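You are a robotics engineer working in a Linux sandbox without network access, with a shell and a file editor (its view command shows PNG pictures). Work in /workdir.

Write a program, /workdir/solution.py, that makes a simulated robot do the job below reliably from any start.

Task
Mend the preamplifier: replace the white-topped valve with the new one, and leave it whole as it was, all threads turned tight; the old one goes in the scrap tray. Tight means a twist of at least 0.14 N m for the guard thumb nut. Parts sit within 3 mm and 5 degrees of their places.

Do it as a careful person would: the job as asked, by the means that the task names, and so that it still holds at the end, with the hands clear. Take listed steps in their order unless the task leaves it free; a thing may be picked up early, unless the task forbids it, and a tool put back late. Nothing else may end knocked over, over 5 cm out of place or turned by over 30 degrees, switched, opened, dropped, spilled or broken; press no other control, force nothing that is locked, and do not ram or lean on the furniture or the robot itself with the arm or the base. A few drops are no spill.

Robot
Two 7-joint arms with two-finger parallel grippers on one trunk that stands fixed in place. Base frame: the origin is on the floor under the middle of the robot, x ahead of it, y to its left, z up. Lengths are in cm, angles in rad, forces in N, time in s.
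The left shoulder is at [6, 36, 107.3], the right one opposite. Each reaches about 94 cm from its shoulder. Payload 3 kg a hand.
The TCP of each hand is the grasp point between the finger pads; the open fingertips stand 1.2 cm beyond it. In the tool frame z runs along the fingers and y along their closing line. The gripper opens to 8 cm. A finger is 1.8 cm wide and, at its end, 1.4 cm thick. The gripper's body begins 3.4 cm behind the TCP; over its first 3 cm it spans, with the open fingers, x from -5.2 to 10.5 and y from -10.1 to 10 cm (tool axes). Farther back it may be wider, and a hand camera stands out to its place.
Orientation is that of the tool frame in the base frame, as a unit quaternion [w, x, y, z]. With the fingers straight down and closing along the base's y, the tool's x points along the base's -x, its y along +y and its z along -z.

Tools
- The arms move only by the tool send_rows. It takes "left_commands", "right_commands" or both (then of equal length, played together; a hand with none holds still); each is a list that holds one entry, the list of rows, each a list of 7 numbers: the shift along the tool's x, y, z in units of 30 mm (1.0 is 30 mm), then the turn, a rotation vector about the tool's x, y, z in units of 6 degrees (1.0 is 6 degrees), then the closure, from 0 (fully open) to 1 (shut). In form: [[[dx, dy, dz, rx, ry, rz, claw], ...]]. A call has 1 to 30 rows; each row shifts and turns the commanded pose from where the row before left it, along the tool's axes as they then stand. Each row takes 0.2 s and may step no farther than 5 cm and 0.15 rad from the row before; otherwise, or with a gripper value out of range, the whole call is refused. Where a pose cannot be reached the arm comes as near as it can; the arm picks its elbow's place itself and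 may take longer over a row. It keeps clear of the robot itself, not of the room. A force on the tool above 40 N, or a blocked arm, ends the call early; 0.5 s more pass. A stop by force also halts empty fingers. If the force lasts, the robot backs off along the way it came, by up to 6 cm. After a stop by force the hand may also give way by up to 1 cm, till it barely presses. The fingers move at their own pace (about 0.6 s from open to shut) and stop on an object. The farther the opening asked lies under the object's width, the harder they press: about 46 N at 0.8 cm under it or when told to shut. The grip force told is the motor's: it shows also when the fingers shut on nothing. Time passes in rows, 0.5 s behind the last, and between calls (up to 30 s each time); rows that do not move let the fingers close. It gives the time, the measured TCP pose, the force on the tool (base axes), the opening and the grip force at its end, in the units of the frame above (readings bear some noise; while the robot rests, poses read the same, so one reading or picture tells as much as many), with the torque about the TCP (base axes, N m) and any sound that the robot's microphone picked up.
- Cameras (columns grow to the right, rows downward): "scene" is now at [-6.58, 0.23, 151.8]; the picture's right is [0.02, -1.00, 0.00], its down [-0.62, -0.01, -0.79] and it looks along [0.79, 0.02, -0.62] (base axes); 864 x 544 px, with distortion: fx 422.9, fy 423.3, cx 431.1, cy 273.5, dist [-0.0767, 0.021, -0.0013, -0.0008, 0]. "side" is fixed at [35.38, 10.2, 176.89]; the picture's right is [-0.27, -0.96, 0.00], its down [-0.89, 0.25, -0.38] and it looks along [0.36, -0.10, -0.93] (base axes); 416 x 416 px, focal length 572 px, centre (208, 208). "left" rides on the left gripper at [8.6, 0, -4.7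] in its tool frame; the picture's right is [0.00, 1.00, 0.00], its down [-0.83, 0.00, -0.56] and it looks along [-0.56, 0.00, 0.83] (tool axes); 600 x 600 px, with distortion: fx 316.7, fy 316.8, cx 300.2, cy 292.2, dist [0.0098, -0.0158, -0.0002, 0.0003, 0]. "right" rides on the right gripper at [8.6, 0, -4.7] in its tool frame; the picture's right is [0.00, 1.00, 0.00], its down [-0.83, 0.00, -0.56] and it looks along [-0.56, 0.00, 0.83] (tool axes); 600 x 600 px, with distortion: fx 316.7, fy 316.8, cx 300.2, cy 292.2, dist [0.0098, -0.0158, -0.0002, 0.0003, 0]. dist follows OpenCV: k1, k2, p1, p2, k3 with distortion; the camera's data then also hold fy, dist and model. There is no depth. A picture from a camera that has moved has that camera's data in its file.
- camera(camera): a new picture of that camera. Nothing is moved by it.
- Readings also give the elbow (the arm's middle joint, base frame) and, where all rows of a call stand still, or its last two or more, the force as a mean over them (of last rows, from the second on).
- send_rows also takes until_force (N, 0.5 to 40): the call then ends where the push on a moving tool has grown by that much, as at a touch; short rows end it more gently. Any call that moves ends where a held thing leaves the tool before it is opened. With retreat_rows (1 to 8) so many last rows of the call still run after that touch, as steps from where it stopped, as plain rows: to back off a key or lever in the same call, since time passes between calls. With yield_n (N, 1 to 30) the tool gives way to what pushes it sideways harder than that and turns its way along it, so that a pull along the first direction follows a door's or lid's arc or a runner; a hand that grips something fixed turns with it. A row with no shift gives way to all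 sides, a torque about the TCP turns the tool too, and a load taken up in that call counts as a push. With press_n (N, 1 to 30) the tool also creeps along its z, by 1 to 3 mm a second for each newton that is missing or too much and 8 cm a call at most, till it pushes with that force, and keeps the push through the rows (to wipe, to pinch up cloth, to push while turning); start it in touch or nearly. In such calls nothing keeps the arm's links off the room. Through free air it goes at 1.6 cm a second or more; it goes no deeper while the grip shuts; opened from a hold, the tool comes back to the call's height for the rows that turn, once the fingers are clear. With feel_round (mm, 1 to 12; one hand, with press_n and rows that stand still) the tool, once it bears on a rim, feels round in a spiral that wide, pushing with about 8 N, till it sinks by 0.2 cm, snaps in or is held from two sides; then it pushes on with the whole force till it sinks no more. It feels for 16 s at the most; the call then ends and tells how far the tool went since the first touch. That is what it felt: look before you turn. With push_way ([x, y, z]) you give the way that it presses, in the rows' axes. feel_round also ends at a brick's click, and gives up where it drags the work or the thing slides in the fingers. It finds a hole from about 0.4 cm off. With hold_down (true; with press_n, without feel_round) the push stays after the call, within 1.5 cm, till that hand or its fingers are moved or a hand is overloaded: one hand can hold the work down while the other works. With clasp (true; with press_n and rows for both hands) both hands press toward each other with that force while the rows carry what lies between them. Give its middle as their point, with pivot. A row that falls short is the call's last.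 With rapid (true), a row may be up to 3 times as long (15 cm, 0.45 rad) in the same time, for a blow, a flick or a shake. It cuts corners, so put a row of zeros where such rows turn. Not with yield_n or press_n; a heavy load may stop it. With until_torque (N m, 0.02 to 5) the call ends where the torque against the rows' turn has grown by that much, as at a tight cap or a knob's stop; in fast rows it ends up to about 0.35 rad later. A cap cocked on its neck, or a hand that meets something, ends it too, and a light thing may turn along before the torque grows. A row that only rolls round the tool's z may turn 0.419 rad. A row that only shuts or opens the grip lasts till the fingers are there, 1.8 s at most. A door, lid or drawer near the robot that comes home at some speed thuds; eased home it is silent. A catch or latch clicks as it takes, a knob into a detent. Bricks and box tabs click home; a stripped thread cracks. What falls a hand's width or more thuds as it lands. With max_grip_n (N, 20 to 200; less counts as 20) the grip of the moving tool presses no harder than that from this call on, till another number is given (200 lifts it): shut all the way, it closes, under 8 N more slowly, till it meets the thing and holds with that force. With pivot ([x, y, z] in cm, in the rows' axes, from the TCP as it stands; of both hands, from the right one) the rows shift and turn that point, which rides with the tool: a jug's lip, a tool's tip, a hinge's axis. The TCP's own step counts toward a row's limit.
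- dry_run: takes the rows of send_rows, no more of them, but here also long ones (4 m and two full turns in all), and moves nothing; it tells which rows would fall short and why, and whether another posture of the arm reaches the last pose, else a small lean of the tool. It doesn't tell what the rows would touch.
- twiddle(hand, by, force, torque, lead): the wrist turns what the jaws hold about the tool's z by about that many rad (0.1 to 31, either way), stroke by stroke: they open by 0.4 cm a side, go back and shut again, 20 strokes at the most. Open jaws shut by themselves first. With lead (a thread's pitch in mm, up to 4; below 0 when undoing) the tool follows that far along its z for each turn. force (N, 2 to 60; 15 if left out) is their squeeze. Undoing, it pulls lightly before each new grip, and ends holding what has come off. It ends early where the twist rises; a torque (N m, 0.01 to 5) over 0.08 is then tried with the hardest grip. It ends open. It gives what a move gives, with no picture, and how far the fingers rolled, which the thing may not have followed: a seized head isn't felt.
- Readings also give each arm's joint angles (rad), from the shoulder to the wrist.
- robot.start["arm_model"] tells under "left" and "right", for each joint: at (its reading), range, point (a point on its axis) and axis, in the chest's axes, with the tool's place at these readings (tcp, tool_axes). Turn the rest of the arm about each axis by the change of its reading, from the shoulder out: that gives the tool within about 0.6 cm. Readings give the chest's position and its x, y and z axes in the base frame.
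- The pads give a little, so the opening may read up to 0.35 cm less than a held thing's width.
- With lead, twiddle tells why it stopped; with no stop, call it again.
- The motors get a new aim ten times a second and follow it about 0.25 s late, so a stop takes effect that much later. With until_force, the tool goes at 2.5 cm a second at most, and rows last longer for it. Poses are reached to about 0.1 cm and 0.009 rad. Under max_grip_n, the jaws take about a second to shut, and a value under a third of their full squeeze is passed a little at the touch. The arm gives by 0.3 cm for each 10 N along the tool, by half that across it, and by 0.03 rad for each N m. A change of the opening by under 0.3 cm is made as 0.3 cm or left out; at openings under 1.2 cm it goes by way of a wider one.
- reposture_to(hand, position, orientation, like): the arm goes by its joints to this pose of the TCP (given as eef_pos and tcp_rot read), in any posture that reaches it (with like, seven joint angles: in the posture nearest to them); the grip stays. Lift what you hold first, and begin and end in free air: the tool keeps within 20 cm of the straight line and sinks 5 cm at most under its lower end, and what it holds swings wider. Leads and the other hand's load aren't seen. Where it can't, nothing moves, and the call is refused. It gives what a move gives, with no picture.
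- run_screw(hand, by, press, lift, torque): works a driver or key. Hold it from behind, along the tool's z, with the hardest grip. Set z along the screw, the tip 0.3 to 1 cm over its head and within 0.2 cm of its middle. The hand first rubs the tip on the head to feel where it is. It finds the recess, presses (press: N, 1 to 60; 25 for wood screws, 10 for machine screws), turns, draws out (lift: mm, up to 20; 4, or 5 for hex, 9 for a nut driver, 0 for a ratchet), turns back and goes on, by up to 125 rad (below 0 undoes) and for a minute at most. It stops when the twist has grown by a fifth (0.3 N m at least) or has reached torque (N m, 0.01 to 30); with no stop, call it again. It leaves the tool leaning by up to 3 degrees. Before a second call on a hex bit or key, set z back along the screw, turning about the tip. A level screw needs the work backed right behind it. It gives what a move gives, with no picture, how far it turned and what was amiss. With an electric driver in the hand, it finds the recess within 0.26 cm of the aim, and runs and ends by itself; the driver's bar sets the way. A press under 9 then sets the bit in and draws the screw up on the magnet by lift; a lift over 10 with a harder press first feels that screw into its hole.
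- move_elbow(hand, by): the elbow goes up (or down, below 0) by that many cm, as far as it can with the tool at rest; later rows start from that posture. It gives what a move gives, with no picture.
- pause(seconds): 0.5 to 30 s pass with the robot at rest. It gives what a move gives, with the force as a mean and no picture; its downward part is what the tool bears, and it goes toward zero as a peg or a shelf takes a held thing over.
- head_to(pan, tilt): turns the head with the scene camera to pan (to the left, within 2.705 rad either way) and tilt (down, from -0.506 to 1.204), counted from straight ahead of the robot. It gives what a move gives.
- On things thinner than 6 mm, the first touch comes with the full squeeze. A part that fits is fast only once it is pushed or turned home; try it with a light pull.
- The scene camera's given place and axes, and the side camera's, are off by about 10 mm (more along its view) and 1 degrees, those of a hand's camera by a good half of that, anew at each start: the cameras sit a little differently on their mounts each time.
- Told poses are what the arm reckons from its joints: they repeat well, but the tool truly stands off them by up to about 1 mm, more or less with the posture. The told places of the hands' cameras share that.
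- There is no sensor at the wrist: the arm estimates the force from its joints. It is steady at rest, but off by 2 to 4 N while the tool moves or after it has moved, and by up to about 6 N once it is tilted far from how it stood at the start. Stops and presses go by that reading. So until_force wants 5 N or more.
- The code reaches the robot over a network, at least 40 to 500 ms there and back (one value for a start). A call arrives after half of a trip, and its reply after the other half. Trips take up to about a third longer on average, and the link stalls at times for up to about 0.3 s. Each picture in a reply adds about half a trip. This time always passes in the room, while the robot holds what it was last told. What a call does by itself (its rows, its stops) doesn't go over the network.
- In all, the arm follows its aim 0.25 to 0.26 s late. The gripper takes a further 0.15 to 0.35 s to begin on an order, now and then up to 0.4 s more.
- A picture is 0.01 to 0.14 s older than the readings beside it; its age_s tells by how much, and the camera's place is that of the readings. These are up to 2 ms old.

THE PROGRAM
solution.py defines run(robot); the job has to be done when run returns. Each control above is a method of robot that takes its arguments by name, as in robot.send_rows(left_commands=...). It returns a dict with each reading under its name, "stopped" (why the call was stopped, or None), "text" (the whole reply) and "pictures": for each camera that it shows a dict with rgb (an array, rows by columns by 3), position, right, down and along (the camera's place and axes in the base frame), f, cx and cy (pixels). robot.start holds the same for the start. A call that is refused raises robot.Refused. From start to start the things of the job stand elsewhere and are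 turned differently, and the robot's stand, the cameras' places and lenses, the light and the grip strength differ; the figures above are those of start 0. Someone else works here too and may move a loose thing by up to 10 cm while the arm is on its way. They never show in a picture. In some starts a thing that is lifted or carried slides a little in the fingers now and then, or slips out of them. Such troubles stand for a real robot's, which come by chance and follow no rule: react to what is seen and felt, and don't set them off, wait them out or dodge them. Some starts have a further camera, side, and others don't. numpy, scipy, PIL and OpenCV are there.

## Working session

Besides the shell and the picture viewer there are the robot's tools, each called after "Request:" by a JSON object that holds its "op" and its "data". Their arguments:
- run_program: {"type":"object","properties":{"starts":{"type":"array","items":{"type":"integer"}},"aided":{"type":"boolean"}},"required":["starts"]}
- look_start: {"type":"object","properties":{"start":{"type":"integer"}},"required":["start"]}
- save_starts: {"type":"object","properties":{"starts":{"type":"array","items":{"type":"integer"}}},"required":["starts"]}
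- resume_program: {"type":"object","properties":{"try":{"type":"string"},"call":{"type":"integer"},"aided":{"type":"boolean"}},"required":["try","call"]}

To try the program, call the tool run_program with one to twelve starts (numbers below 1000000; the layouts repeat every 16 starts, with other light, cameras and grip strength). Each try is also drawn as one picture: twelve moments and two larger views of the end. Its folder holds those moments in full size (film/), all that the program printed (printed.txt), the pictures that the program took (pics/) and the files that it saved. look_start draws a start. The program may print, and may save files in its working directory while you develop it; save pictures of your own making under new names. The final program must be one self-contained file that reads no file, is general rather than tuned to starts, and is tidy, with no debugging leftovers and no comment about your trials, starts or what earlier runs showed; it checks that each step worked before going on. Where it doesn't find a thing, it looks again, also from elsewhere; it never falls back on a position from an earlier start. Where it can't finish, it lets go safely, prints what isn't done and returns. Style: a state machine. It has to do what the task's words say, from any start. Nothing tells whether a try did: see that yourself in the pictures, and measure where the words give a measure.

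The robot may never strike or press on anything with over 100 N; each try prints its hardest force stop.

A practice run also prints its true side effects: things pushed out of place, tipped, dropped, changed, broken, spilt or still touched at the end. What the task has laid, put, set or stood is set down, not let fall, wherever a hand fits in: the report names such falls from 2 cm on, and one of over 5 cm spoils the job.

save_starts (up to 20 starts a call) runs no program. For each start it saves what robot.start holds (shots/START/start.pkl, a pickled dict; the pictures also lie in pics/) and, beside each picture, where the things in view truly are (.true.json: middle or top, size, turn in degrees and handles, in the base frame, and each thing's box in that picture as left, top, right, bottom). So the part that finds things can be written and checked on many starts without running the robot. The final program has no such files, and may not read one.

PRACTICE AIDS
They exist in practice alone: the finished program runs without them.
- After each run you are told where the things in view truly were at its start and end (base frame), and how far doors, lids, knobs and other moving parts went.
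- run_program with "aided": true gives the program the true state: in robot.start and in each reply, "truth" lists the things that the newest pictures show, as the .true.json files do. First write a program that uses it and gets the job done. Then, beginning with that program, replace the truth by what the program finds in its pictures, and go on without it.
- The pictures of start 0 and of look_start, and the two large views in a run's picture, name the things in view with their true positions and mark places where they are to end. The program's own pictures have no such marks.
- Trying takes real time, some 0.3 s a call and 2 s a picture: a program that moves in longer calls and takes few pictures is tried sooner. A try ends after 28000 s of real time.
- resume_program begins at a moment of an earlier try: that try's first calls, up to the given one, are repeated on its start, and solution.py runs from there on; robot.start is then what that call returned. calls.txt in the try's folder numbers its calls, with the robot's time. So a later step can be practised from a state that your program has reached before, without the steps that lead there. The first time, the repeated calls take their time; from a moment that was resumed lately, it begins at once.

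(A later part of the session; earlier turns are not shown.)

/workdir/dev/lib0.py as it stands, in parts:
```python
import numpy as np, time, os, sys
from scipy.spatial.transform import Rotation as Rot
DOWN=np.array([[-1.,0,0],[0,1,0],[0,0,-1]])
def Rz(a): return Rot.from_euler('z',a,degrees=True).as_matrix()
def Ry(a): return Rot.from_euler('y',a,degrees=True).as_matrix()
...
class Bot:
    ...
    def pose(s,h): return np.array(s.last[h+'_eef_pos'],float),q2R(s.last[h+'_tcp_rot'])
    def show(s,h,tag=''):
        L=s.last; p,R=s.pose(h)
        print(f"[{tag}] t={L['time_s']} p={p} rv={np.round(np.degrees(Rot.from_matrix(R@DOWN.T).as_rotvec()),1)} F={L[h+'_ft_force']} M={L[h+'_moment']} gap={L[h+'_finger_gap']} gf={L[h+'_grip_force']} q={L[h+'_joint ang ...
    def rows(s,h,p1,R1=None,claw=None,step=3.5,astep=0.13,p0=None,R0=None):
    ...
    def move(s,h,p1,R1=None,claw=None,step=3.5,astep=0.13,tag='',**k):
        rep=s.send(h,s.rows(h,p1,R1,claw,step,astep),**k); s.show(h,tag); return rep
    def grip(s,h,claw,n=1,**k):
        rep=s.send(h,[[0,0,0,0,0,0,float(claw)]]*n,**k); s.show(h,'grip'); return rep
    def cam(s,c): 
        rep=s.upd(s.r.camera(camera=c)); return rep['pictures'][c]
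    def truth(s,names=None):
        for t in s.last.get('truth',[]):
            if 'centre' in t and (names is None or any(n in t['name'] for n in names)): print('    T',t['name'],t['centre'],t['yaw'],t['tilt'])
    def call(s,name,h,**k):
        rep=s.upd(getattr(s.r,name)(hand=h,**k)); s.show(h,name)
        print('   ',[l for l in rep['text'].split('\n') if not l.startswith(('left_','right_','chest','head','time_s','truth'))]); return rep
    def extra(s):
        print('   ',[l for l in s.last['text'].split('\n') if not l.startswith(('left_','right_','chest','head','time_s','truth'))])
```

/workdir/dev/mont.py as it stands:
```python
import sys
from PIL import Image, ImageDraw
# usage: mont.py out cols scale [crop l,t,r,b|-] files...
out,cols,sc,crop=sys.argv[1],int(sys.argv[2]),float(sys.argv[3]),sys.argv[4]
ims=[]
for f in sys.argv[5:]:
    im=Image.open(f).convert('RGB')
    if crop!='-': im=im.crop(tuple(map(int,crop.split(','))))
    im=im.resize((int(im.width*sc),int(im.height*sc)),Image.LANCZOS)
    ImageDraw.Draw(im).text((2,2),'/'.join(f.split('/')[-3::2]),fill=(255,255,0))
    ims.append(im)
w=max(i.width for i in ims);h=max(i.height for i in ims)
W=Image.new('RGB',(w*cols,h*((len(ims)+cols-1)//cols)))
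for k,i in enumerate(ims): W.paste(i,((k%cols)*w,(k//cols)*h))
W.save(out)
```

```bash
cd /workdir; P=runs/003_start5/pics; ls $P | grep png; python3 dev/mont.py /tmp/b.png 3 2 150,300,450,560 $(ls $P/*_left.png | tail -8 | sed -n '1,3p;6,8p'); cat > solution.py <<'E'
exec(open('/workdir/dev/lib0.py').read())
def run(robot):
    b=Bot(robot); h='left'; b.claw[h]=0.6; b.claw['right']=0
    for i in range(3):
        b.move(h,[71.1,15.6,b.pose(h)[0][2]],DOWN)
        b.call('twiddle',h,by=-15,lead=-1.0,force=20,torque=0.5); b.cam(h); b.truth(['nut'])
        if b.last[h+'_finger_gap']<2.2: break
    b.claw[h]=1
    p,R=b.pose(h)
    b.move(h,p+[0,0,3],R,step=1); b.cam(h); b.truth(['nut'])
E
```

```text
000_left.png
000_right.png
000_scene.png
000_side.png
003_left.png
006_left.png
008_left.png
011_left.png
014_left.png
017_left.png
020_left.png
023_left.png
```

View /tmp/b.png

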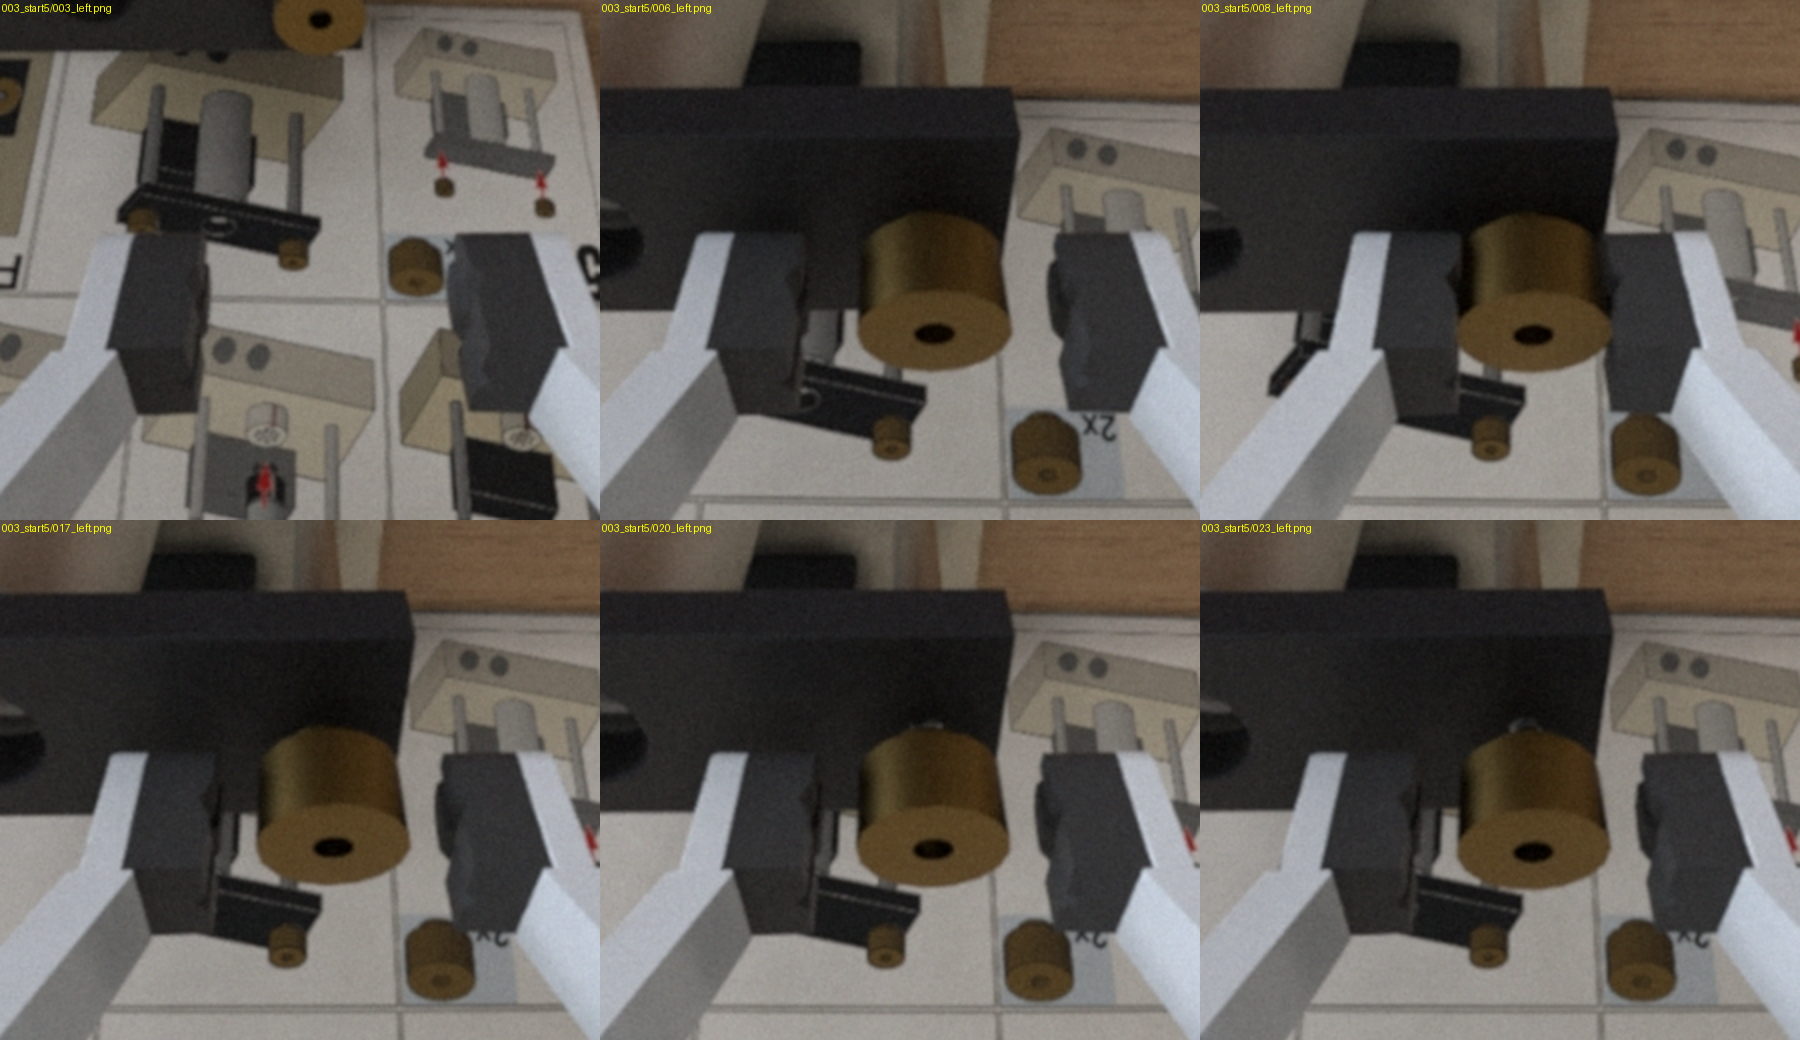

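Request:
{"op": "resume_program", "data": {"try": "003_start5", "call": 17, "aided": true}}

```text
start 5: the program ran to its end; ended at 217 s after 5 calls; force stops 0; side effects: amp nut0 is still touched; picture: runs/004_start5/film.png
truly, at the start (base frame, cm): guard plate middle [71.1, 10.0, 93.9], turned -90.0 degrees; valve middle [71.8, 34.0, 81.5], turned 119.0 degrees; valve shield middle [71.1, 10.0, 88.8], turned -90.0 degrees; guard thumb nut middle [71.1, 15.6, 95.1], turned -90.0 degrees; guard thumb nut middle [71.1, 4.4, 95.1], turned -90.0 degrees; white-topped valve middle [71.1, 10.0, 88.7], turned -90.0 degrees; scrap tray top [71.9, -22.6, 80.4], turned -113.0 degrees; valve holder middle [72.1, 23.8, 81.0], turned -92.0 degrees; valve preamplifier middle [72.3, 10.0, 87.7], turned -90.0 degrees
truly, at the end (base frame, cm): guard plate middle [71.1, 10.0, 93.9], turned -90.0 degrees; valve middle [71.8, 34.0, 81.5], turned 119.0 degrees; valve shield middle [71.1, 10.0, 88.8], turned -90.0 degrees; guard thumb nut middle [71.1, 15.6, 99.1], turned -18.0 degrees; guard thumb nut middle [71.1, 4.4, 95.1], turned -90.0 degrees; white-topped valve middle [71.1, 10.0, 88.7], turned -90.0 degrees; scrap tray top [71.9, -22.6, 80.4], turned -113.0 degrees; valve preamplifier middle [72.3, 10.0, 87.7], turned -90.0 degrees; valve holder middle [72.1, 23.8, 81.0], turned -92.0 degrees; preamplifier leaflet middle [90.9, 8.4, 93.3], turned -93.0 degrees; fern middle [88.0, 48.0, 91.9], turned -90.0 degrees; pencil middle [92.3, -18.4, 88.9], turned -29.0 degrees; scrap tray middle [71.9, -22.6, 81.2], turned -113.0 degrees; marker pen middle [95.3, -18.3, 87.1], turned 17.0 degrees; top sideboard drawer middle [77.2, -8.0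, 63.0], slid to 0.0 (shut 0.0, open 30.8); pen middle [92.6, -21.5, 87.5], turned 29.0 degrees
truly, parts that move: top sideboard drawer slides from 0 (shut) to 308 (open) mm: 0 at the start, 0 to 0 on the way, 0 at the end
[] t=182.2 p=[71.08 15.59 96.42] rv=[0.  0.1 0.1] F=[1.6, -1.4, 1.3] M=[0.1, 0.26, -0.06] gap=3.27 gf=0.1 q=[0.246, 0.511, 0.068, 1.628, -0.038, 1.005, 0.328] stop=None
[twiddle] t=215.4 p=[71.14 15.64 96.99] rv=[-0.1  0.1 89.8] F=[2.8, -0.9, 1.0] M=[0.07, 0.3, -0.2] gap=1.97 gf=18.3 q=[0.456, 0.511, -0.183, 1.623, 0.106, 1.018, 1.81] stop=it has come off its thread and is still held
    ['fingers rolled: -7.854', 'strokes: 4', 'stopped: it has come off its thread and is still held']
    T guard thumb nut [71.1, 15.6, 96.2] -18.0 0
    T guard thumb nut [71.1, 4.4, 95.1] -90.0 0
[] t=216.7 p=[71.12 15.64 99.95] rv=[ 0.   0.1 89.8] F=[2.2, -1.3, 0.4] M=[0.22, 0.21, -0.1] gap=1.97 gf=17.3 q=[0.457, 0.48, -0.187, 1.592, 0.099, 1.079, 1.813] stop=None
    T guard thumb nut [71.1, 15.6, 99.1] -18.0 0
    T guard thumb nut [71.1, 4.4, 95.1] -90.0 0
```

```bash
cd /workdir; cat > dev/vis.py <<'E'
import numpy as np, cv2, json
from PIL import Image
def load(path):
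    path=path.replace('.png','').replace('.json','')
    d=json.load(open(path+'.json'))
    for k in ('position','right','down','along'): d[k]=np.array(d[k],float)
    d['rgb']=np.array(Image.open(path+'.png').convert('RGB')); return d
def proj(c,P):
    P=np.asarray(P,float)-c['position']
    z=P@c['along']; x=P@c['right']/z; y=P@c['down']/z
    k1,k2,p1,p2,k3=c.get('dist',[0]*5); r=x*x+y*y; g=1+k1*r+k2*r*r+k3*r**3
    return np.stack([c['cx']+c['f']*(x*g+2*p1*x*y+p2*(r+2*x*x)),c['cy']+c.get('fy',c['f'])*(y*g+p1*(r+2*y*y)+2*p2*x*y)],-1)
def ray(c,uv):
    K=np.array([[c['f'],0,c['cx']],[0,c.get('fy',c['f']),c['cy']],[0,0,1]])
    n=cv2.undistortPoints(np.array(uv,float).reshape(-1,1,2),K,np.array(c.get('dist',[0]*5),float)).reshape(-1,2)
    return n[:,:1]*c['right']+n[:,1:]*c['down']+c['along']
def onz(c,uv,z):
    d=ray(c,uv); return c['position']+d*((z-c['position'][2])/d[:,2:])
def ortho(c,x0,x1,y0,y1,z,s=10):
    xs=np.arange(x1,x0,-1/s); ys=np.arange(y1,y0,-1/s)
    X,Y=np.meshgrid(xs,ys,indexing='ij'); uv=proj(c,np.stack([X,Y,0*X+z],-1)).astype(np.float32)
    return cv2.remap(c['rgb'],uv[...,0],uv[...,1],cv2.INTER_CUBIC)
E
cat > /tmp/t.py <<'E'
import sys; sys.path.insert(0,'/workdir/dev')
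from vis import *
out=[]
for f in ['shots/0/pics/000_scene','shots/0/pics/000_right','shots/0/pics/000_left']:
    c=load(f); o=ortho(c,60,110,-60,70,80,10).copy()
    for x in range(60,111,10): cv2.line(o,(0,(110-x)*10),(1300,(110-x)*10),(0,255,255),1); cv2.putText(o,str(x),(0,(110-x)*10-2),0,.4,(255,255,0))
    for y in range(-60,71,10): cv2.line(o,((70-y)*10,0),((70-y)*10,500),(0,255,255),1); cv2.putText(o,str(y),((70-y)*10,10),0,.4,(255,255,0))
    out.append(o)
Image.fromarray(np.vstack(out[:2])).save('/tmp/a.png')
E
python3 /tmp/t.py
```

```text
(no output)
```

View /tmp/a.png

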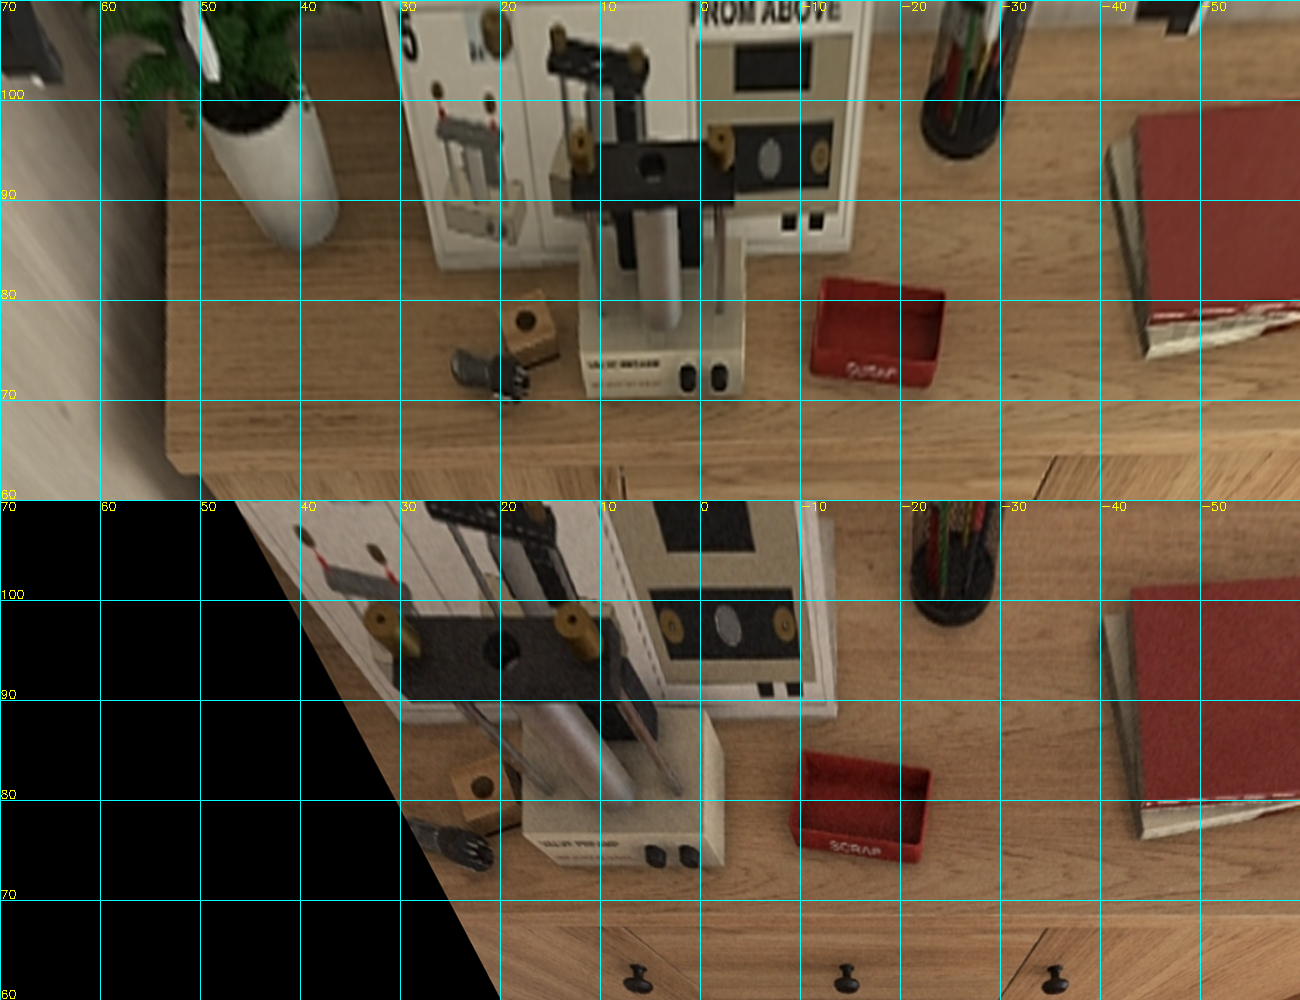

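```bash
cd /workdir; cat > solution.py <<'E'
exec(open('/workdir/dev/lib0.py').read())
def run(robot):
    b=Bot(robot); h='left'; b.claw[h]=1; b.claw['right']=0
    Y=Rz(90)@DOWN
    def put(x,y,z,R,op):
        b.move(h,[x,y,102],R); b.move(h,[x,y,z+1.5],R); b.move(h,[x,y,z-0.5],R,step=0.3,until_force=5); b.cam(h); b.truth(['nut','plate','shield'])
        b.grip(h,op); b.move(h,[x,y,z+5],R); b.cam(h); b.move(h,[x,y,102],R); b.cam(h)
    put(66.5,-2,81.6,Y,0.55)
    b.move(h,[71.1,4.4,102],DOWN); b.move(h,[71.1,4.4,95.75],DOWN,step=2)
    for i in range(4):
        b.call('twiddle',h,by=-31,lead=-1.0,force=20,torque=0.5); b.cam(h); b.truth(['nut'])
        if b.last[h+'_finger_gap']<2.2: break
    b.claw[h]=1
    p,R=b.pose(h)
    b.move(h,p+[0,0,1.5],R,step=1); b.cam(h); b.move(h,p+[0,0,4],R,step=1); b.cam(h); b.truth(['nut'])
    put(72.5,-2,81.5,Y,0.55)
    b.move(h,[71.1,10,102],Y,claw=0.1); b.cam(h)
    b.move(h,[71.1,10,94.5],Y,step=2); b.cam(h)
    b.grip(h,1,max_grip_n=25); b.cam(h)
    b.move(h,[71.1,10,97],Y,step=0.5); b.cam(h); b.truth(['plate'])
    b.move(h,[71.1,10,102],Y); b.cam(h)
    put(71,-10.5,81.3,DOWN,0.3)
    b.move(h,[71.1,10,102],DOWN,claw=0.3); b.cam(h)
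    b.move(h,[71.1,10,92.5],DOWN,step=1,until_force=8); b.cam(h)
    b.grip(h,1,max_grip_n=25); b.cam(h)
    b.move(h,[71.1,10,93.5],DOWN,step=0.3); b.cam(h); b.truth(['shield'])
    b.move(h,[71.1,10,97],DOWN,step=1); b.cam(h); b.truth(['shield'])
    b.move(h,[71.1,10,107],DOWN,step=1); b.cam(h); b.truth(['shield'])
    b.move(h,[68,44,107],DOWN)
    put(68,44,88.1,DOWN,0.3)
    b.move(h,[71.1,10,102],DOWN); b.cam(h)
    b.move(h,[71.1,10,97],DOWN); b.cam(h)
    b.move(h,[66,10,97],Ry(-45)@DOWN); b.cam(h)
    b.move(h,[68,10,93],Ry(-55)@DOWN); b.cam(h)
E
```

```text
(no output)
```

Request:
{"op": "resume_program", "data": {"try": "004_start5", "call": 22, "aided": true}}

```text
start 5: the program ran to its end; ended at 476 s after 79 calls; force stops 0; side effects: none; picture: runs/005_start5/film.png
truly, at the start (base frame, cm): guard plate middle [71.1, 10.0, 93.9], turned -90.0 degrees; valve middle [71.8, 34.0, 81.5], turned 119.0 degrees; valve shield middle [71.1, 10.0, 88.8], turned -90.0 degrees; guard thumb nut middle [71.1, 15.6, 95.1], turned -90.0 degrees; guard thumb nut middle [71.1, 4.4, 95.1], turned -90.0 degrees; white-topped valve middle [71.1, 10.0, 88.7], turned -90.0 degrees; scrap tray top [71.9, -22.6, 80.4], turned -113.0 degrees; valve holder middle [72.1, 23.8, 81.0], turned -92.0 degrees; valve preamplifier middle [72.3, 10.0, 87.7], turned -90.0 degrees
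truly, at the end (base frame, cm): guard plate middle [71.2, -11.2, 81.3], turned -172.0 degrees; valve middle [71.8, 34.0, 81.5], turned 119.0 degrees; valve shield middle [67.9, 44.0, 84.3], turned -90.0 degrees; guard thumb nut middle [69.7, -8.6, 80.8], turned -21.0 degrees; guard thumb nut middle [72.6, -2.0, 80.7], turned -4.0 degrees; white-topped valve middle [71.1, 10.0, 88.7], turned -90.0 degrees; scrap tray top [71.9, -22.6, 80.4], turned -113.0 degrees; valve preamplifier middle [72.2, 10.0, 87.7], turned -90.0 degrees; valve holder middle [72.1, 23.8, 81.0], turned -92.0 degrees; preamplifier leaflet middle [90.9, 8.4, 93.3], turned -93.0 degrees; scrap tray middle [71.9, -22.6, 81.2], turned -113.0 degrees; top sideboard drawer middle [77.2, -8.0, 63.0], slid to 0.0 (shut 0.0, open 30.8); pencil middle [92.3, -18.4, 88.9], turned -29.0 degrees; marker pen middle [95.3, -18.3, 87.1], turned 17.0 degrees; pen middle [92.6, -21.5, 87.5], turned 29.0 degrees; pen pot middle [95.0, -20.0, 84.9], turned -90.0 degrees
truly, parts that move: top sideboard drawer slides from 0 (shut) to 308 (open) mm: 0 at the start, 0 to 0 on the way, 0 at the end
ield [71.1, 10.0, 93.3] -90.0 1
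[] t=458.0 p=[ 71.11   9.99 107.01] rv=[-0.3 -0.1  0.2] F=[1.1, -1.0, 0.1] M=[0.03, 0.24, -0.21] gap=3.86 gf=23.1 q=[0.361, 0.489, 0.024, 1.386, -0.007, 1.264, 0.387] stop=None
    T valve shield [71.1, 10.0, 103.3] -90.0 1
[] t=460.7 p=[ 68.02  43.96 107.21] rv=[0.3 0.  0. ] F=[0.3, -2.0, 1.7] M=[0.28, 0.06, -0.04] gap=3.86 gf=22.2 q=[0.005, 0.236, -0.145, 1.761, 0.033, 1.147, -0.148] stop=None
[] t=461.7 p=[ 67.99  43.97 102.  ] rv=[-0.2  0.   0. ] F=[0.3, -1.1, 0.9] M=[0.13, 0.24, -0.15] gap=3.86 gf=22.6 q=[-0.002, 0.279, -0.14, 1.834, 0.049, 1.031, -0.161] stop=None
[] t=463.1 p=[67.98 44.   89.66] rv=[0.3 0.2 0. ] F=[0.1, -2.0, 1.0] M=[0.21, 0.2, -0.12] gap=3.86 gf=22.1 q=[-0.01, 0.452, -0.126, 1.923, 0.07, 0.773, -0.173] stop=None
[] t=465.0 p=[67.97 44.06 88.1 ] rv=[0. 0. 0.] F=[-0.2, -1.7, 1.5] M=[0.21, 0.0, 0.01] gap=3.86 gf=22.4 q=[-0.017, 0.476, -0.119, 1.929, 0.08, 0.74, -0.182] stop=stopped in row 7 (left hand): the force on the tool changed by as much as was asked; the commanded pose now lies on the row's line, as far along as the tool got
    T guard plate [71.2, -11.2, 81.3] -172.0 23
    T valve shield [68.0, 44.0, 84.4] -90.0 1
    T guard thumb nut [69.7, -8.6, 80.8] -21.0 0
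    T guard thumb nut [72.6, -2.0, 80.7] -4.0 0
[grip] t=466.3 p=[67.97 44.06 88.1 ] rv=[0. 0. 0.] F=[-0.2, -1.6, 1.2] M=[0.2, 0.02, 0.01] gap=5.64 gf=0.1 q=[-0.017, 0.476, -0.119, 1.929, 0.08, 0.74, -0.182] stop=None
[] t=467.3 p=[67.98 43.98 93.09] rv=[0. 0. 0.] F=[0.3, -0.8, 0.4] M=[0.17, 0.18, -0.15] gap=5.64 gf=0.0 q=[-0.01, 0.393, -0.126, 1.915, 0.065, 0.838, -0.169] stop=None
[] t=468.6 p=[ 68.03  44.06 102.01] rv=[0.  0.  0.1] F=[0.9, -2.1, 1.3] M=[0.29, 0.1, -0.15] gap=5.64 gf=0.1 q=[-0.007, 0.279, -0.133, 1.836, 0.042, 1.03, -0.155] stop=None
[] t=471.3 p=[ 70.99   9.98 102.13] rv=[0.1 0.  0.1] F=[1.1, -0.3, 0.4] M=[-0.06, 0.26, -0.07] gap=5.64 gf=0.0 q=[0.349, 0.517, 0.04, 1.468, -0.024, 1.159, 0.396] stop=None
[] t=472.4 p=[71.08  9.94 96.9 ] rv=[0.  0.1 0. ] F=[1.7, -0.9, 1.4] M=[0.07, 0.2, 0.1] gap=5.64 gf=0.1 q=[0.347, 0.567, 0.04, 1.524, -0.024, 1.052, 0.396] stop=None
[] t=474.5 p=[66.01 10.13 97.08] rv=[ -0.4 -45.2   0. ] F=[1.6, 1.5, -0.2] M=[-0.17, 0.23, -0.25] gap=5.64 gf=0.1 q=[1.126, 0.424, -0.848, 2.114, -1.199, -0.007, 1.648] stop=None
[] t=475.9 p=[67.98  9.94 92.98] rv=[ -0.1 -54.7  -0.2] F=[2.2, 0.9, -1.7] M=[-0.18, 0.24, -0.25] gap=5.64 gf=0.1 q=[1.468, 1.124, -1.361, 2.073, -0.92, -0.496, 1.929] stop=None
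```

```bash
cd /workdir/runs/005_start5; sed -e 's/ q=\[[^]]*\]//' -e 's/: the force on the tool.*//' -e 's/ M=\[[^]]*\]//' printed.txt | head -75; ls pics | grep png | tr '\n' ' '
```

```text
[] t=218.6 p=[ 66.56  -2.01 102.02] rv=[ 0.  0. 90.] F=[0.5, -0.9, -0.2] gap=1.97 gf=17.2 stop=None
[] t=220.4 p=[66.53 -2.07 83.18] rv=[-0.3  0.1 89.8] F=[0.1, -1.2, 1.4] gap=1.97 gf=18.3 stop=None
[] t=222.4 p=[66.5  -1.97 81.56] rv=[-0.1  0.1 90.2] F=[-0.5, -0.9, 1.8] gap=1.97 gf=17.5 stop=stopped in row 7 (left hand)
    T guard plate [71.1, 10.0, 93.9] -90.0 0
    T valve shield [71.1, 10.0, 88.8] -90.0 0
    T guard thumb nut [66.5, -2.0, 80.8] -18.0 0
    T guard thumb nut [71.1, 4.4, 95.1] -90.0 0
[grip] t=223.7 p=[66.5  -1.97 81.56] rv=[-0.1  0.1 90.2] F=[-0.6, -0.9, 1.8] gap=3.56 gf=0.0 stop=None
[] t=224.7 p=[66.43 -1.97 86.64] rv=[ 0.3 -0.4 90.2] F=[-0.6, -1.6, -0.9] gap=3.56 gf=0.1 stop=None
[] t=226.4 p=[ 66.57  -2.03 101.85] rv=[ 0.3  0.4 89.9] F=[-0.1, -2.1, 1.0] gap=3.56 gf=0.1 stop=None
[] t=229.7 p=[ 71.1    4.38 102.14] rv=[-0.1 -0.3 -0.2] F=[0.5, -2.8, 1.8] gap=3.56 gf=0.0 stop=None
[] t=231.1 p=[71.16  4.47 95.71] rv=[0.  0.3 0.1] F=[1.3, -2.4, 2.3] gap=3.56 gf=0.1 stop=None
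[twiddle] t=306.2 p=[71.1   4.39 96.03] rv=[-0.2  0.1 80.1] F=[0.8, -1.5, 0.3] gap=3.24 gf=0.0 stop=None
    ['fingers rolled: -17.104', 'strokes: 6']
    T guard thumb nut [66.5, -2.0, 80.7] -18.0 0
    T guard thumb nut [71.1, 4.4, 95.4] 170.0 0
[twiddle] t=381.2 p=[71.09  4.37 96.26] rv=[ 0.1 -0.1 80.5] F=[1.3, -3.0, -0.6] gap=3.24 gf=0.1 stop=None
    ['fingers rolled: -15.708', 'strokes: 6']
    T guard thumb nut [66.5, -2.0, 80.7] -18.0 0
    T guard thumb nut [71.1, 4.4, 95.6] -12.0 0
[twiddle] t=413.1 p=[71.11  4.44 96.77] rv=[ 0.1  0.2 80.2] F=[1.3, -2.9, 0.0] gap=2.05 gf=17.1 stop=it has come off its thread and is still held
    ['fingers rolled: -6.283', 'strokes: 3', 'stopped: it has come off its thread and is still held']
    T guard thumb nut [66.5, -2.0, 80.7] -18.0 0
    T guard thumb nut [71.1, 4.4, 96.1] -13.0 0
[] t=414.2 p=[71.08  4.46 98.26] rv=[ 0.1  0.2 80.2] F=[1.5, -2.8, -0.1] gap=2.05 gf=16.9 stop=None
[] t=415.5 p=[ 71.15   4.45 100.85] rv=[ 0.   0.1 80.3] F=[0.4, -2.0, 0.4] gap=2.05 gf=17.0 stop=None
    T guard thumb nut [66.5, -2.0, 80.7] -18.0 0
    T guard thumb nut [71.2, 4.4, 100.2] -13.0 0
[] t=416.6 p=[ 72.49  -2.02 101.92] rv=[ 0.3  0.3 90.2] F=[2.3, -1.0, 0.1] gap=2.05 gf=17.7 stop=None
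[] t=418.4 p=[72.58 -2.04 83.08] rv=[-0.1 -0.1 90. ] F=[0.1, -0.6, 1.5] gap=2.05 gf=17.1 stop=None
[] t=420.5 p=[72.56 -2.   81.39] rv=[ 0.  0. 90.] F=[0.8, -1.4, 0.9] gap=2.05 gf=16.7 stop=stopped in row 7 (left hand)
    T guard plate [71.1, 10.0, 93.9] -90.0 0
    T valve shield [71.1, 10.0, 88.8] -90.0 0
    T guard thumb nut [66.5, -2.0, 80.7] -18.0 0
    T guard thumb nut [72.6, -2.0, 80.8] -4.0 0
[grip] t=421.8 p=[72.56 -2.   81.39] rv=[ 0.  0. 90.] F=[0.6, -1.5, 0.8] gap=3.65 gf=0.1 stop=None
[] t=423.0 p=[72.46 -2.01 86.53] rv=[ 0.  0. 90.] F=[1.2, -1.8, 0.5] gap=3.65 gf=0.1 stop=None
[] t=424.6 p=[ 72.48  -1.98 101.94] rv=[ 0.1 -0.1 90. ] F=[1.0, -2.5, 0.4] gap=3.65 gf=0.2 stop=None
[] t=426.3 p=[ 71.09  10.07 101.93] rv=[-0.1  0.  89.8] F=[0.0, -0.5, 0.7] gap=7.26 gf=0.0 stop=None
[] t=428.0 p=[71.12  9.95 94.51] rv=[-0.1  0.  89.8] F=[0.3, -0.7, 1.9] gap=7.26 gf=0.1 stop=None
[grip] t=430.3 p=[71.12  9.96 94.51] rv=[-0.1  0.  89.8] F=[0.4, -0.6, 2.4] gap=4.35 gf=22.3 stop=None
[] t=432.0 p=[71.14  9.95 97.06] rv=[-0.1  0.  89.8] F=[0.8, -0.7, 0.1] gap=4.35 gf=22.6 stop=None
    T guard plate [71.1, 10.1, 96.4] -90.0 0
[] t=433.1 p=[ 71.1   10.04 102.03] rv=[ 0.4  0.1 90.5] F=[0.8, 0.1, 0.1] gap=4.35 gf=22.8 stop=None
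[] t=436.3 p=[ 70.86  -9.34 101.94] rv=[-0.1  0.   5.2] F=[0.3, -1.7, 1.5] gap=4.35 gf=22.3 stop=None
[] t=438.4 p=[ 71.06 -10.44  82.81] rv=[ 0.2 -0.3  0.1] F=[1.0, -1.6, 1.1] gap=4.35 gf=22.2 stop=None
[] t=439.5 p=[ 71.1  -10.39  82.73] rv=[ 0.3 -0.3  0.1] F=[0.5, -1.8, 2.4] gap=4.35 gf=22.8 stop=stopped in row 3 (left hand)
    T guard plate [71.2, -10.4, 82.1] -180.0 1
    T valve shield [71.1, 10.0, 88.8] -90.0 0
    T guard thumb nut [69.7, -8.9, 80.8] -21.0 1
    T guard thumb nut [72.6, -2.0, 80.7] -4.0 0
[grip] t=440.8 p=[ 71.05 -10.46  82.73] rv=[ 0.   0.  -0.2] F=[0.1, -2.4, 2.1] gap=5.56 gf=0.1 stop=None
[] t=441.8 p=[ 71.08 -10.49  86.26] rv=[-0.1  0.  -0.2] F=[0.8, -1.3, -0.5] gap=5.56 gf=0.0 stop=None
[] t=443.7 p=[ 70.74 -10.4   98.8 ] rv=[0.  0.  0.3] F=[-0.1, -1.6, 1.5] gap=5.56 gf=0.0 stop=None
[] t=446.0 p=[ 71.16   9.93 102.03] rv=[-0.1  0.   0.2] F=[0.6, -2.5, -0.1] gap=5.56 gf=0.0 stop=None
[] t=450.5 p=[71.1  10.09 92.62] rv=[ 0.1 -0.1 -0.3] F=[1.0, -4.7, 2.5] gap=5.54 gf=0.0 stop=None
[grip] t=452.4 p=[71.07 10.11 92.49] rv=[ 0.2  0.  -0.3] F=[0.2, -2.0, 1.3] gap=3.86 gf=22.6 stop=None
[] t=453.8 p=[71.1   9.96 93.52] rv=[ 0.2  0.  -0.3] F=[0.5, 0.9, 1.1] gap=3.86 gf=22.7 stop=None
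    T valve shield [71.1, 9.9, 89.8] -90.0 0
[] t=455.3 p=[71.08 10.06 97.03] rv=[-0.3 -0.1  0.2] F=[0.9, -0.8, -0.4] gap=3.86 gf=22.8 stop=None
    T valve shield [71.1, 10.0, 93.3] -90.0 1
[] t=458.0 p=[ 71.11   9.99 107.01] rv=[-0.3 -0.1  0.2] F=[1.1, -1.0, 0.1] gap=3.86 gf=23.1 stop=None
    T valve shield [71.1, 10.0, 103.3] -90.0 1
[] t=460.7 p=[ 68.02  43.96 107.21] rv=[0.3 0.  0. ] F=[0.3, -2.0, 1.7] gap=3.86 gf=22.2 stop=None
[] t=461.7 p=[ 67.99  43.97 102.  ] rv=[-0.2  0.   0. ] F=[0.3, -1.1, 0.9] gap=3.86 gf=22.6 stop=None
[] t=463.1 p=[67.98 44.   89.66] rv=[0.3 0.2 0. ] F=[0.1, -2.0, 1.0] gap=3.86 gf=22.1 stop=None
[] t=465.0 p=[67.97 44.06 88.1 ] rv=[0. 0. 0.] F=[-0.2, -1.7, 1.5] gap=3.86 gf=22.4 stop=stopped in row 7 (left hand)
    T guard plate [71.2, -11.2, 81.3] -172.0 23
    T valve shield [68.0, 44.0, 84.4] -90.0 1
    T guard thumb nut [69.7, -8.6, 80.8] -21.0 0
    T guard thumb nut [72.6, -2.0, 80.7] -4.0 0
[grip] t=466.3 p=[67.97 44.06 88.1 ] rv=[0. 0. 0.] F=[-0.2, -1.6, 1.2] gap=5.64 gf=0.1 stop=None
[] t=467.3 p=[67.98 43.98 93.09] rv=[0. 0. 0.] F=[0.3, -0.8, 0.4] gap=5.64 gf=0.0 stop=None
[] t=468.6 p=[ 68.03  44.06 102.01] rv=[0.  0.  0.1] F=[0.9, -2.1, 1.3] gap=5.64 gf=0.1 stop=None
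[] t=471.3 p=[ 70.99   9.98 102.13] rv=[0.1 0.  0.1] F=[1.1, -0.3, 0.4] gap=5.64 gf=0.0 stop=None
032_left.png 036_left.png 039_left.png 041_left.png 047_left.png 050_left.png 053_left.png 055_left.png 057_left.png 061_left.png 064_left.png 066_left.png 068_left.png 070_left.png 072_left.png 074_left.png 076_left.png 081_left.png 084_left.png 086_left.png 088_left.png 090_left.png 092_left.png 094_left.png 096_left.png 098_left.png 104_left.png 107_left.png 109_left.png 111_left.png 113_left.png 115_left.png 117_left.png 
```

```bash
cd /workdir; P=runs/005_start5/pics; python3 dev/mont.py /tmp/b.png 4 0.8 0,0,600,560 $(for n in 036 039 053 055 068 074 076 088 090 098 107 111; do echo $P/${n}_left.png; done);  python3 dev/mont.py /tmp/a.png 3 2 150,130,450,560 $(for n in 113 115 117; do echo $P/${n}_left.png; done)
```

```text
(no output)
```

View /tmp/b.png

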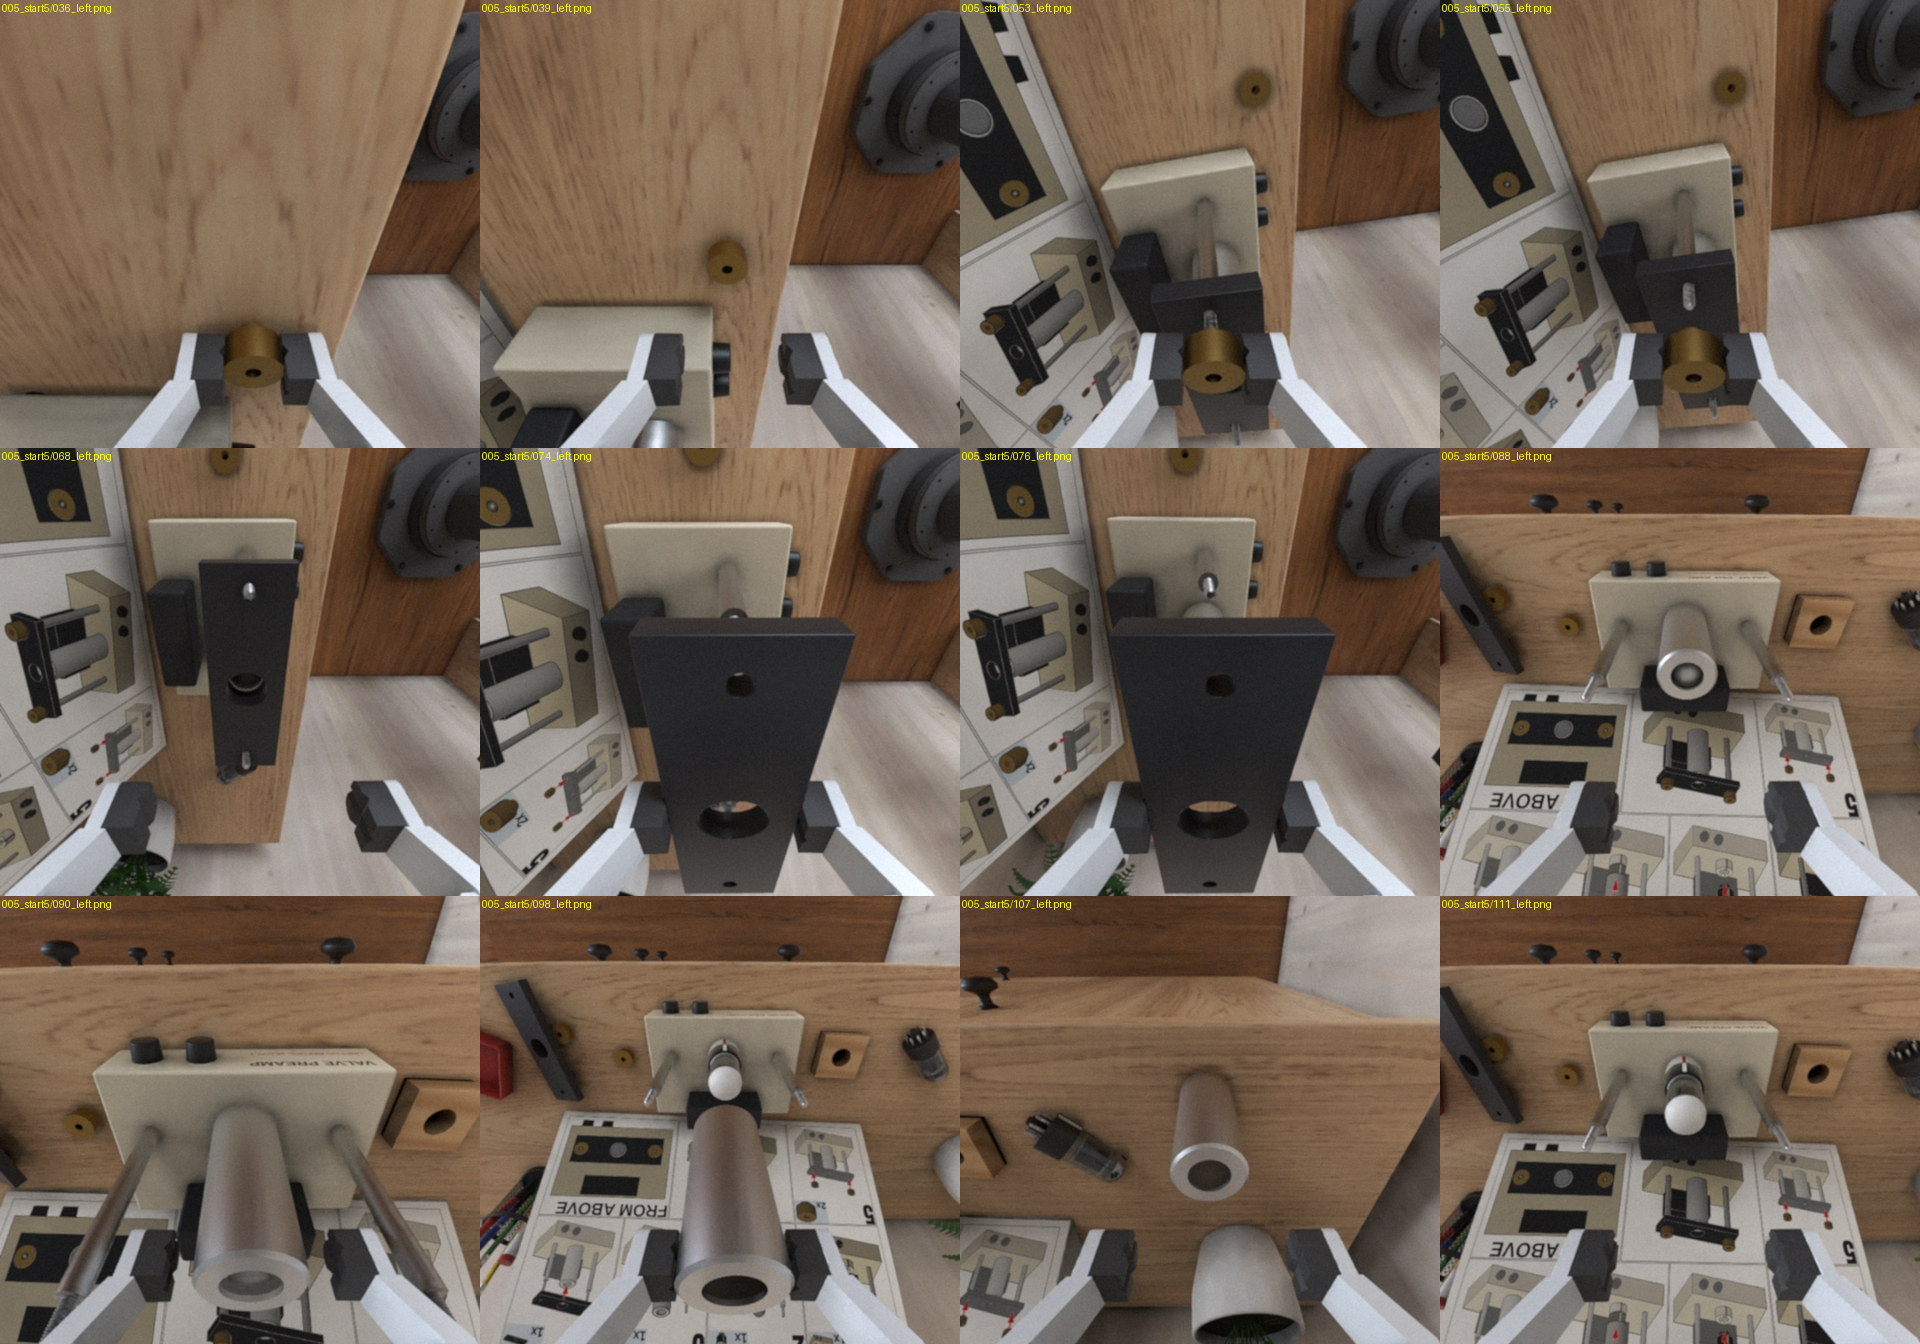

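View /tmp/a.png

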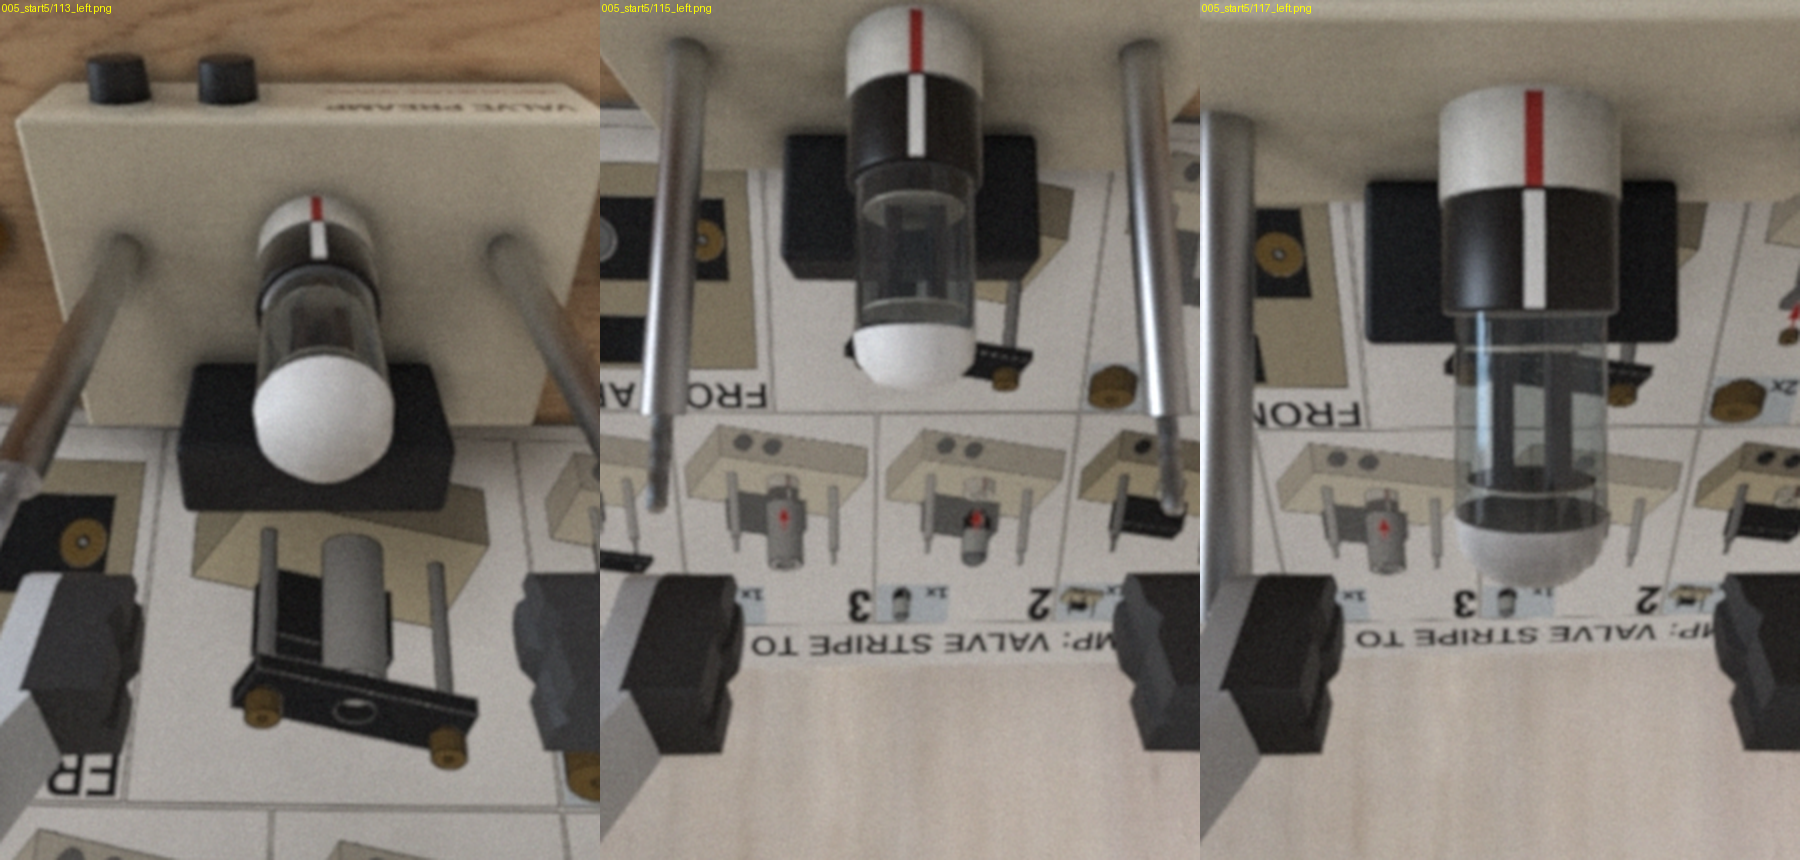

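```bash
cd /workdir; tail -2 runs/005_start5/calls.txt; python3 - <<'E'
import re
s=open('dev/lib0.py').read()
s=s.replace(""" gf={L[h+'_grip_force']} q={L[h+'_joint angles']} stop={L['stopped']}")""",""" gf={L[h+'_grip_force']} {('q='+str(L[h+'_joint angles'])) if tag=='q' else ''} {(L['stopped'] or '')[:70]} {L.get('sound','')}")""")
s=s.replace("import numpy as np, time, os, sys","import numpy as np, time, os, sys\nnp.set_printoptions(suppress=True)")
open('dev/lib0.py','w').write(s)
E
cat > solution.py <<'E'
exec(open('/workdir/dev/lib0.py').read())
def run(robot):
    b=Bot(robot); h='left'; b.claw[h]=0.3; b.claw['right']=0
    Y=Rz(90)@DOWN
    b.move(h,[62,10,103],Ry(-30)@DOWN)
    b.move(h,[71.1,10,103],Y,claw=0.45,tag='q')
    b.move(h,[71.1,10,94],Y); 
    b.move(h,[71.1,10,90.5],Y,step=0.5,until_force=6); b.cam(h); b.cam('scene'); b.truth(['white','preamp'])
    b.grip(h,1,max_grip_n=40); b.cam(h); b.truth(['white','preamp'])
    p,R=b.pose(h)
    for i in range(9):
        b.move(h,b.pose(h)[0]+[0,0,0.25],R); b.extra()
        b.cam(h); b.truth(['white','preamp'])
    b.move(h,p+[0,0,4],R); b.cam(h)
E
```

```text
100 475.9 s send_rows
101 475.9 s camera
```

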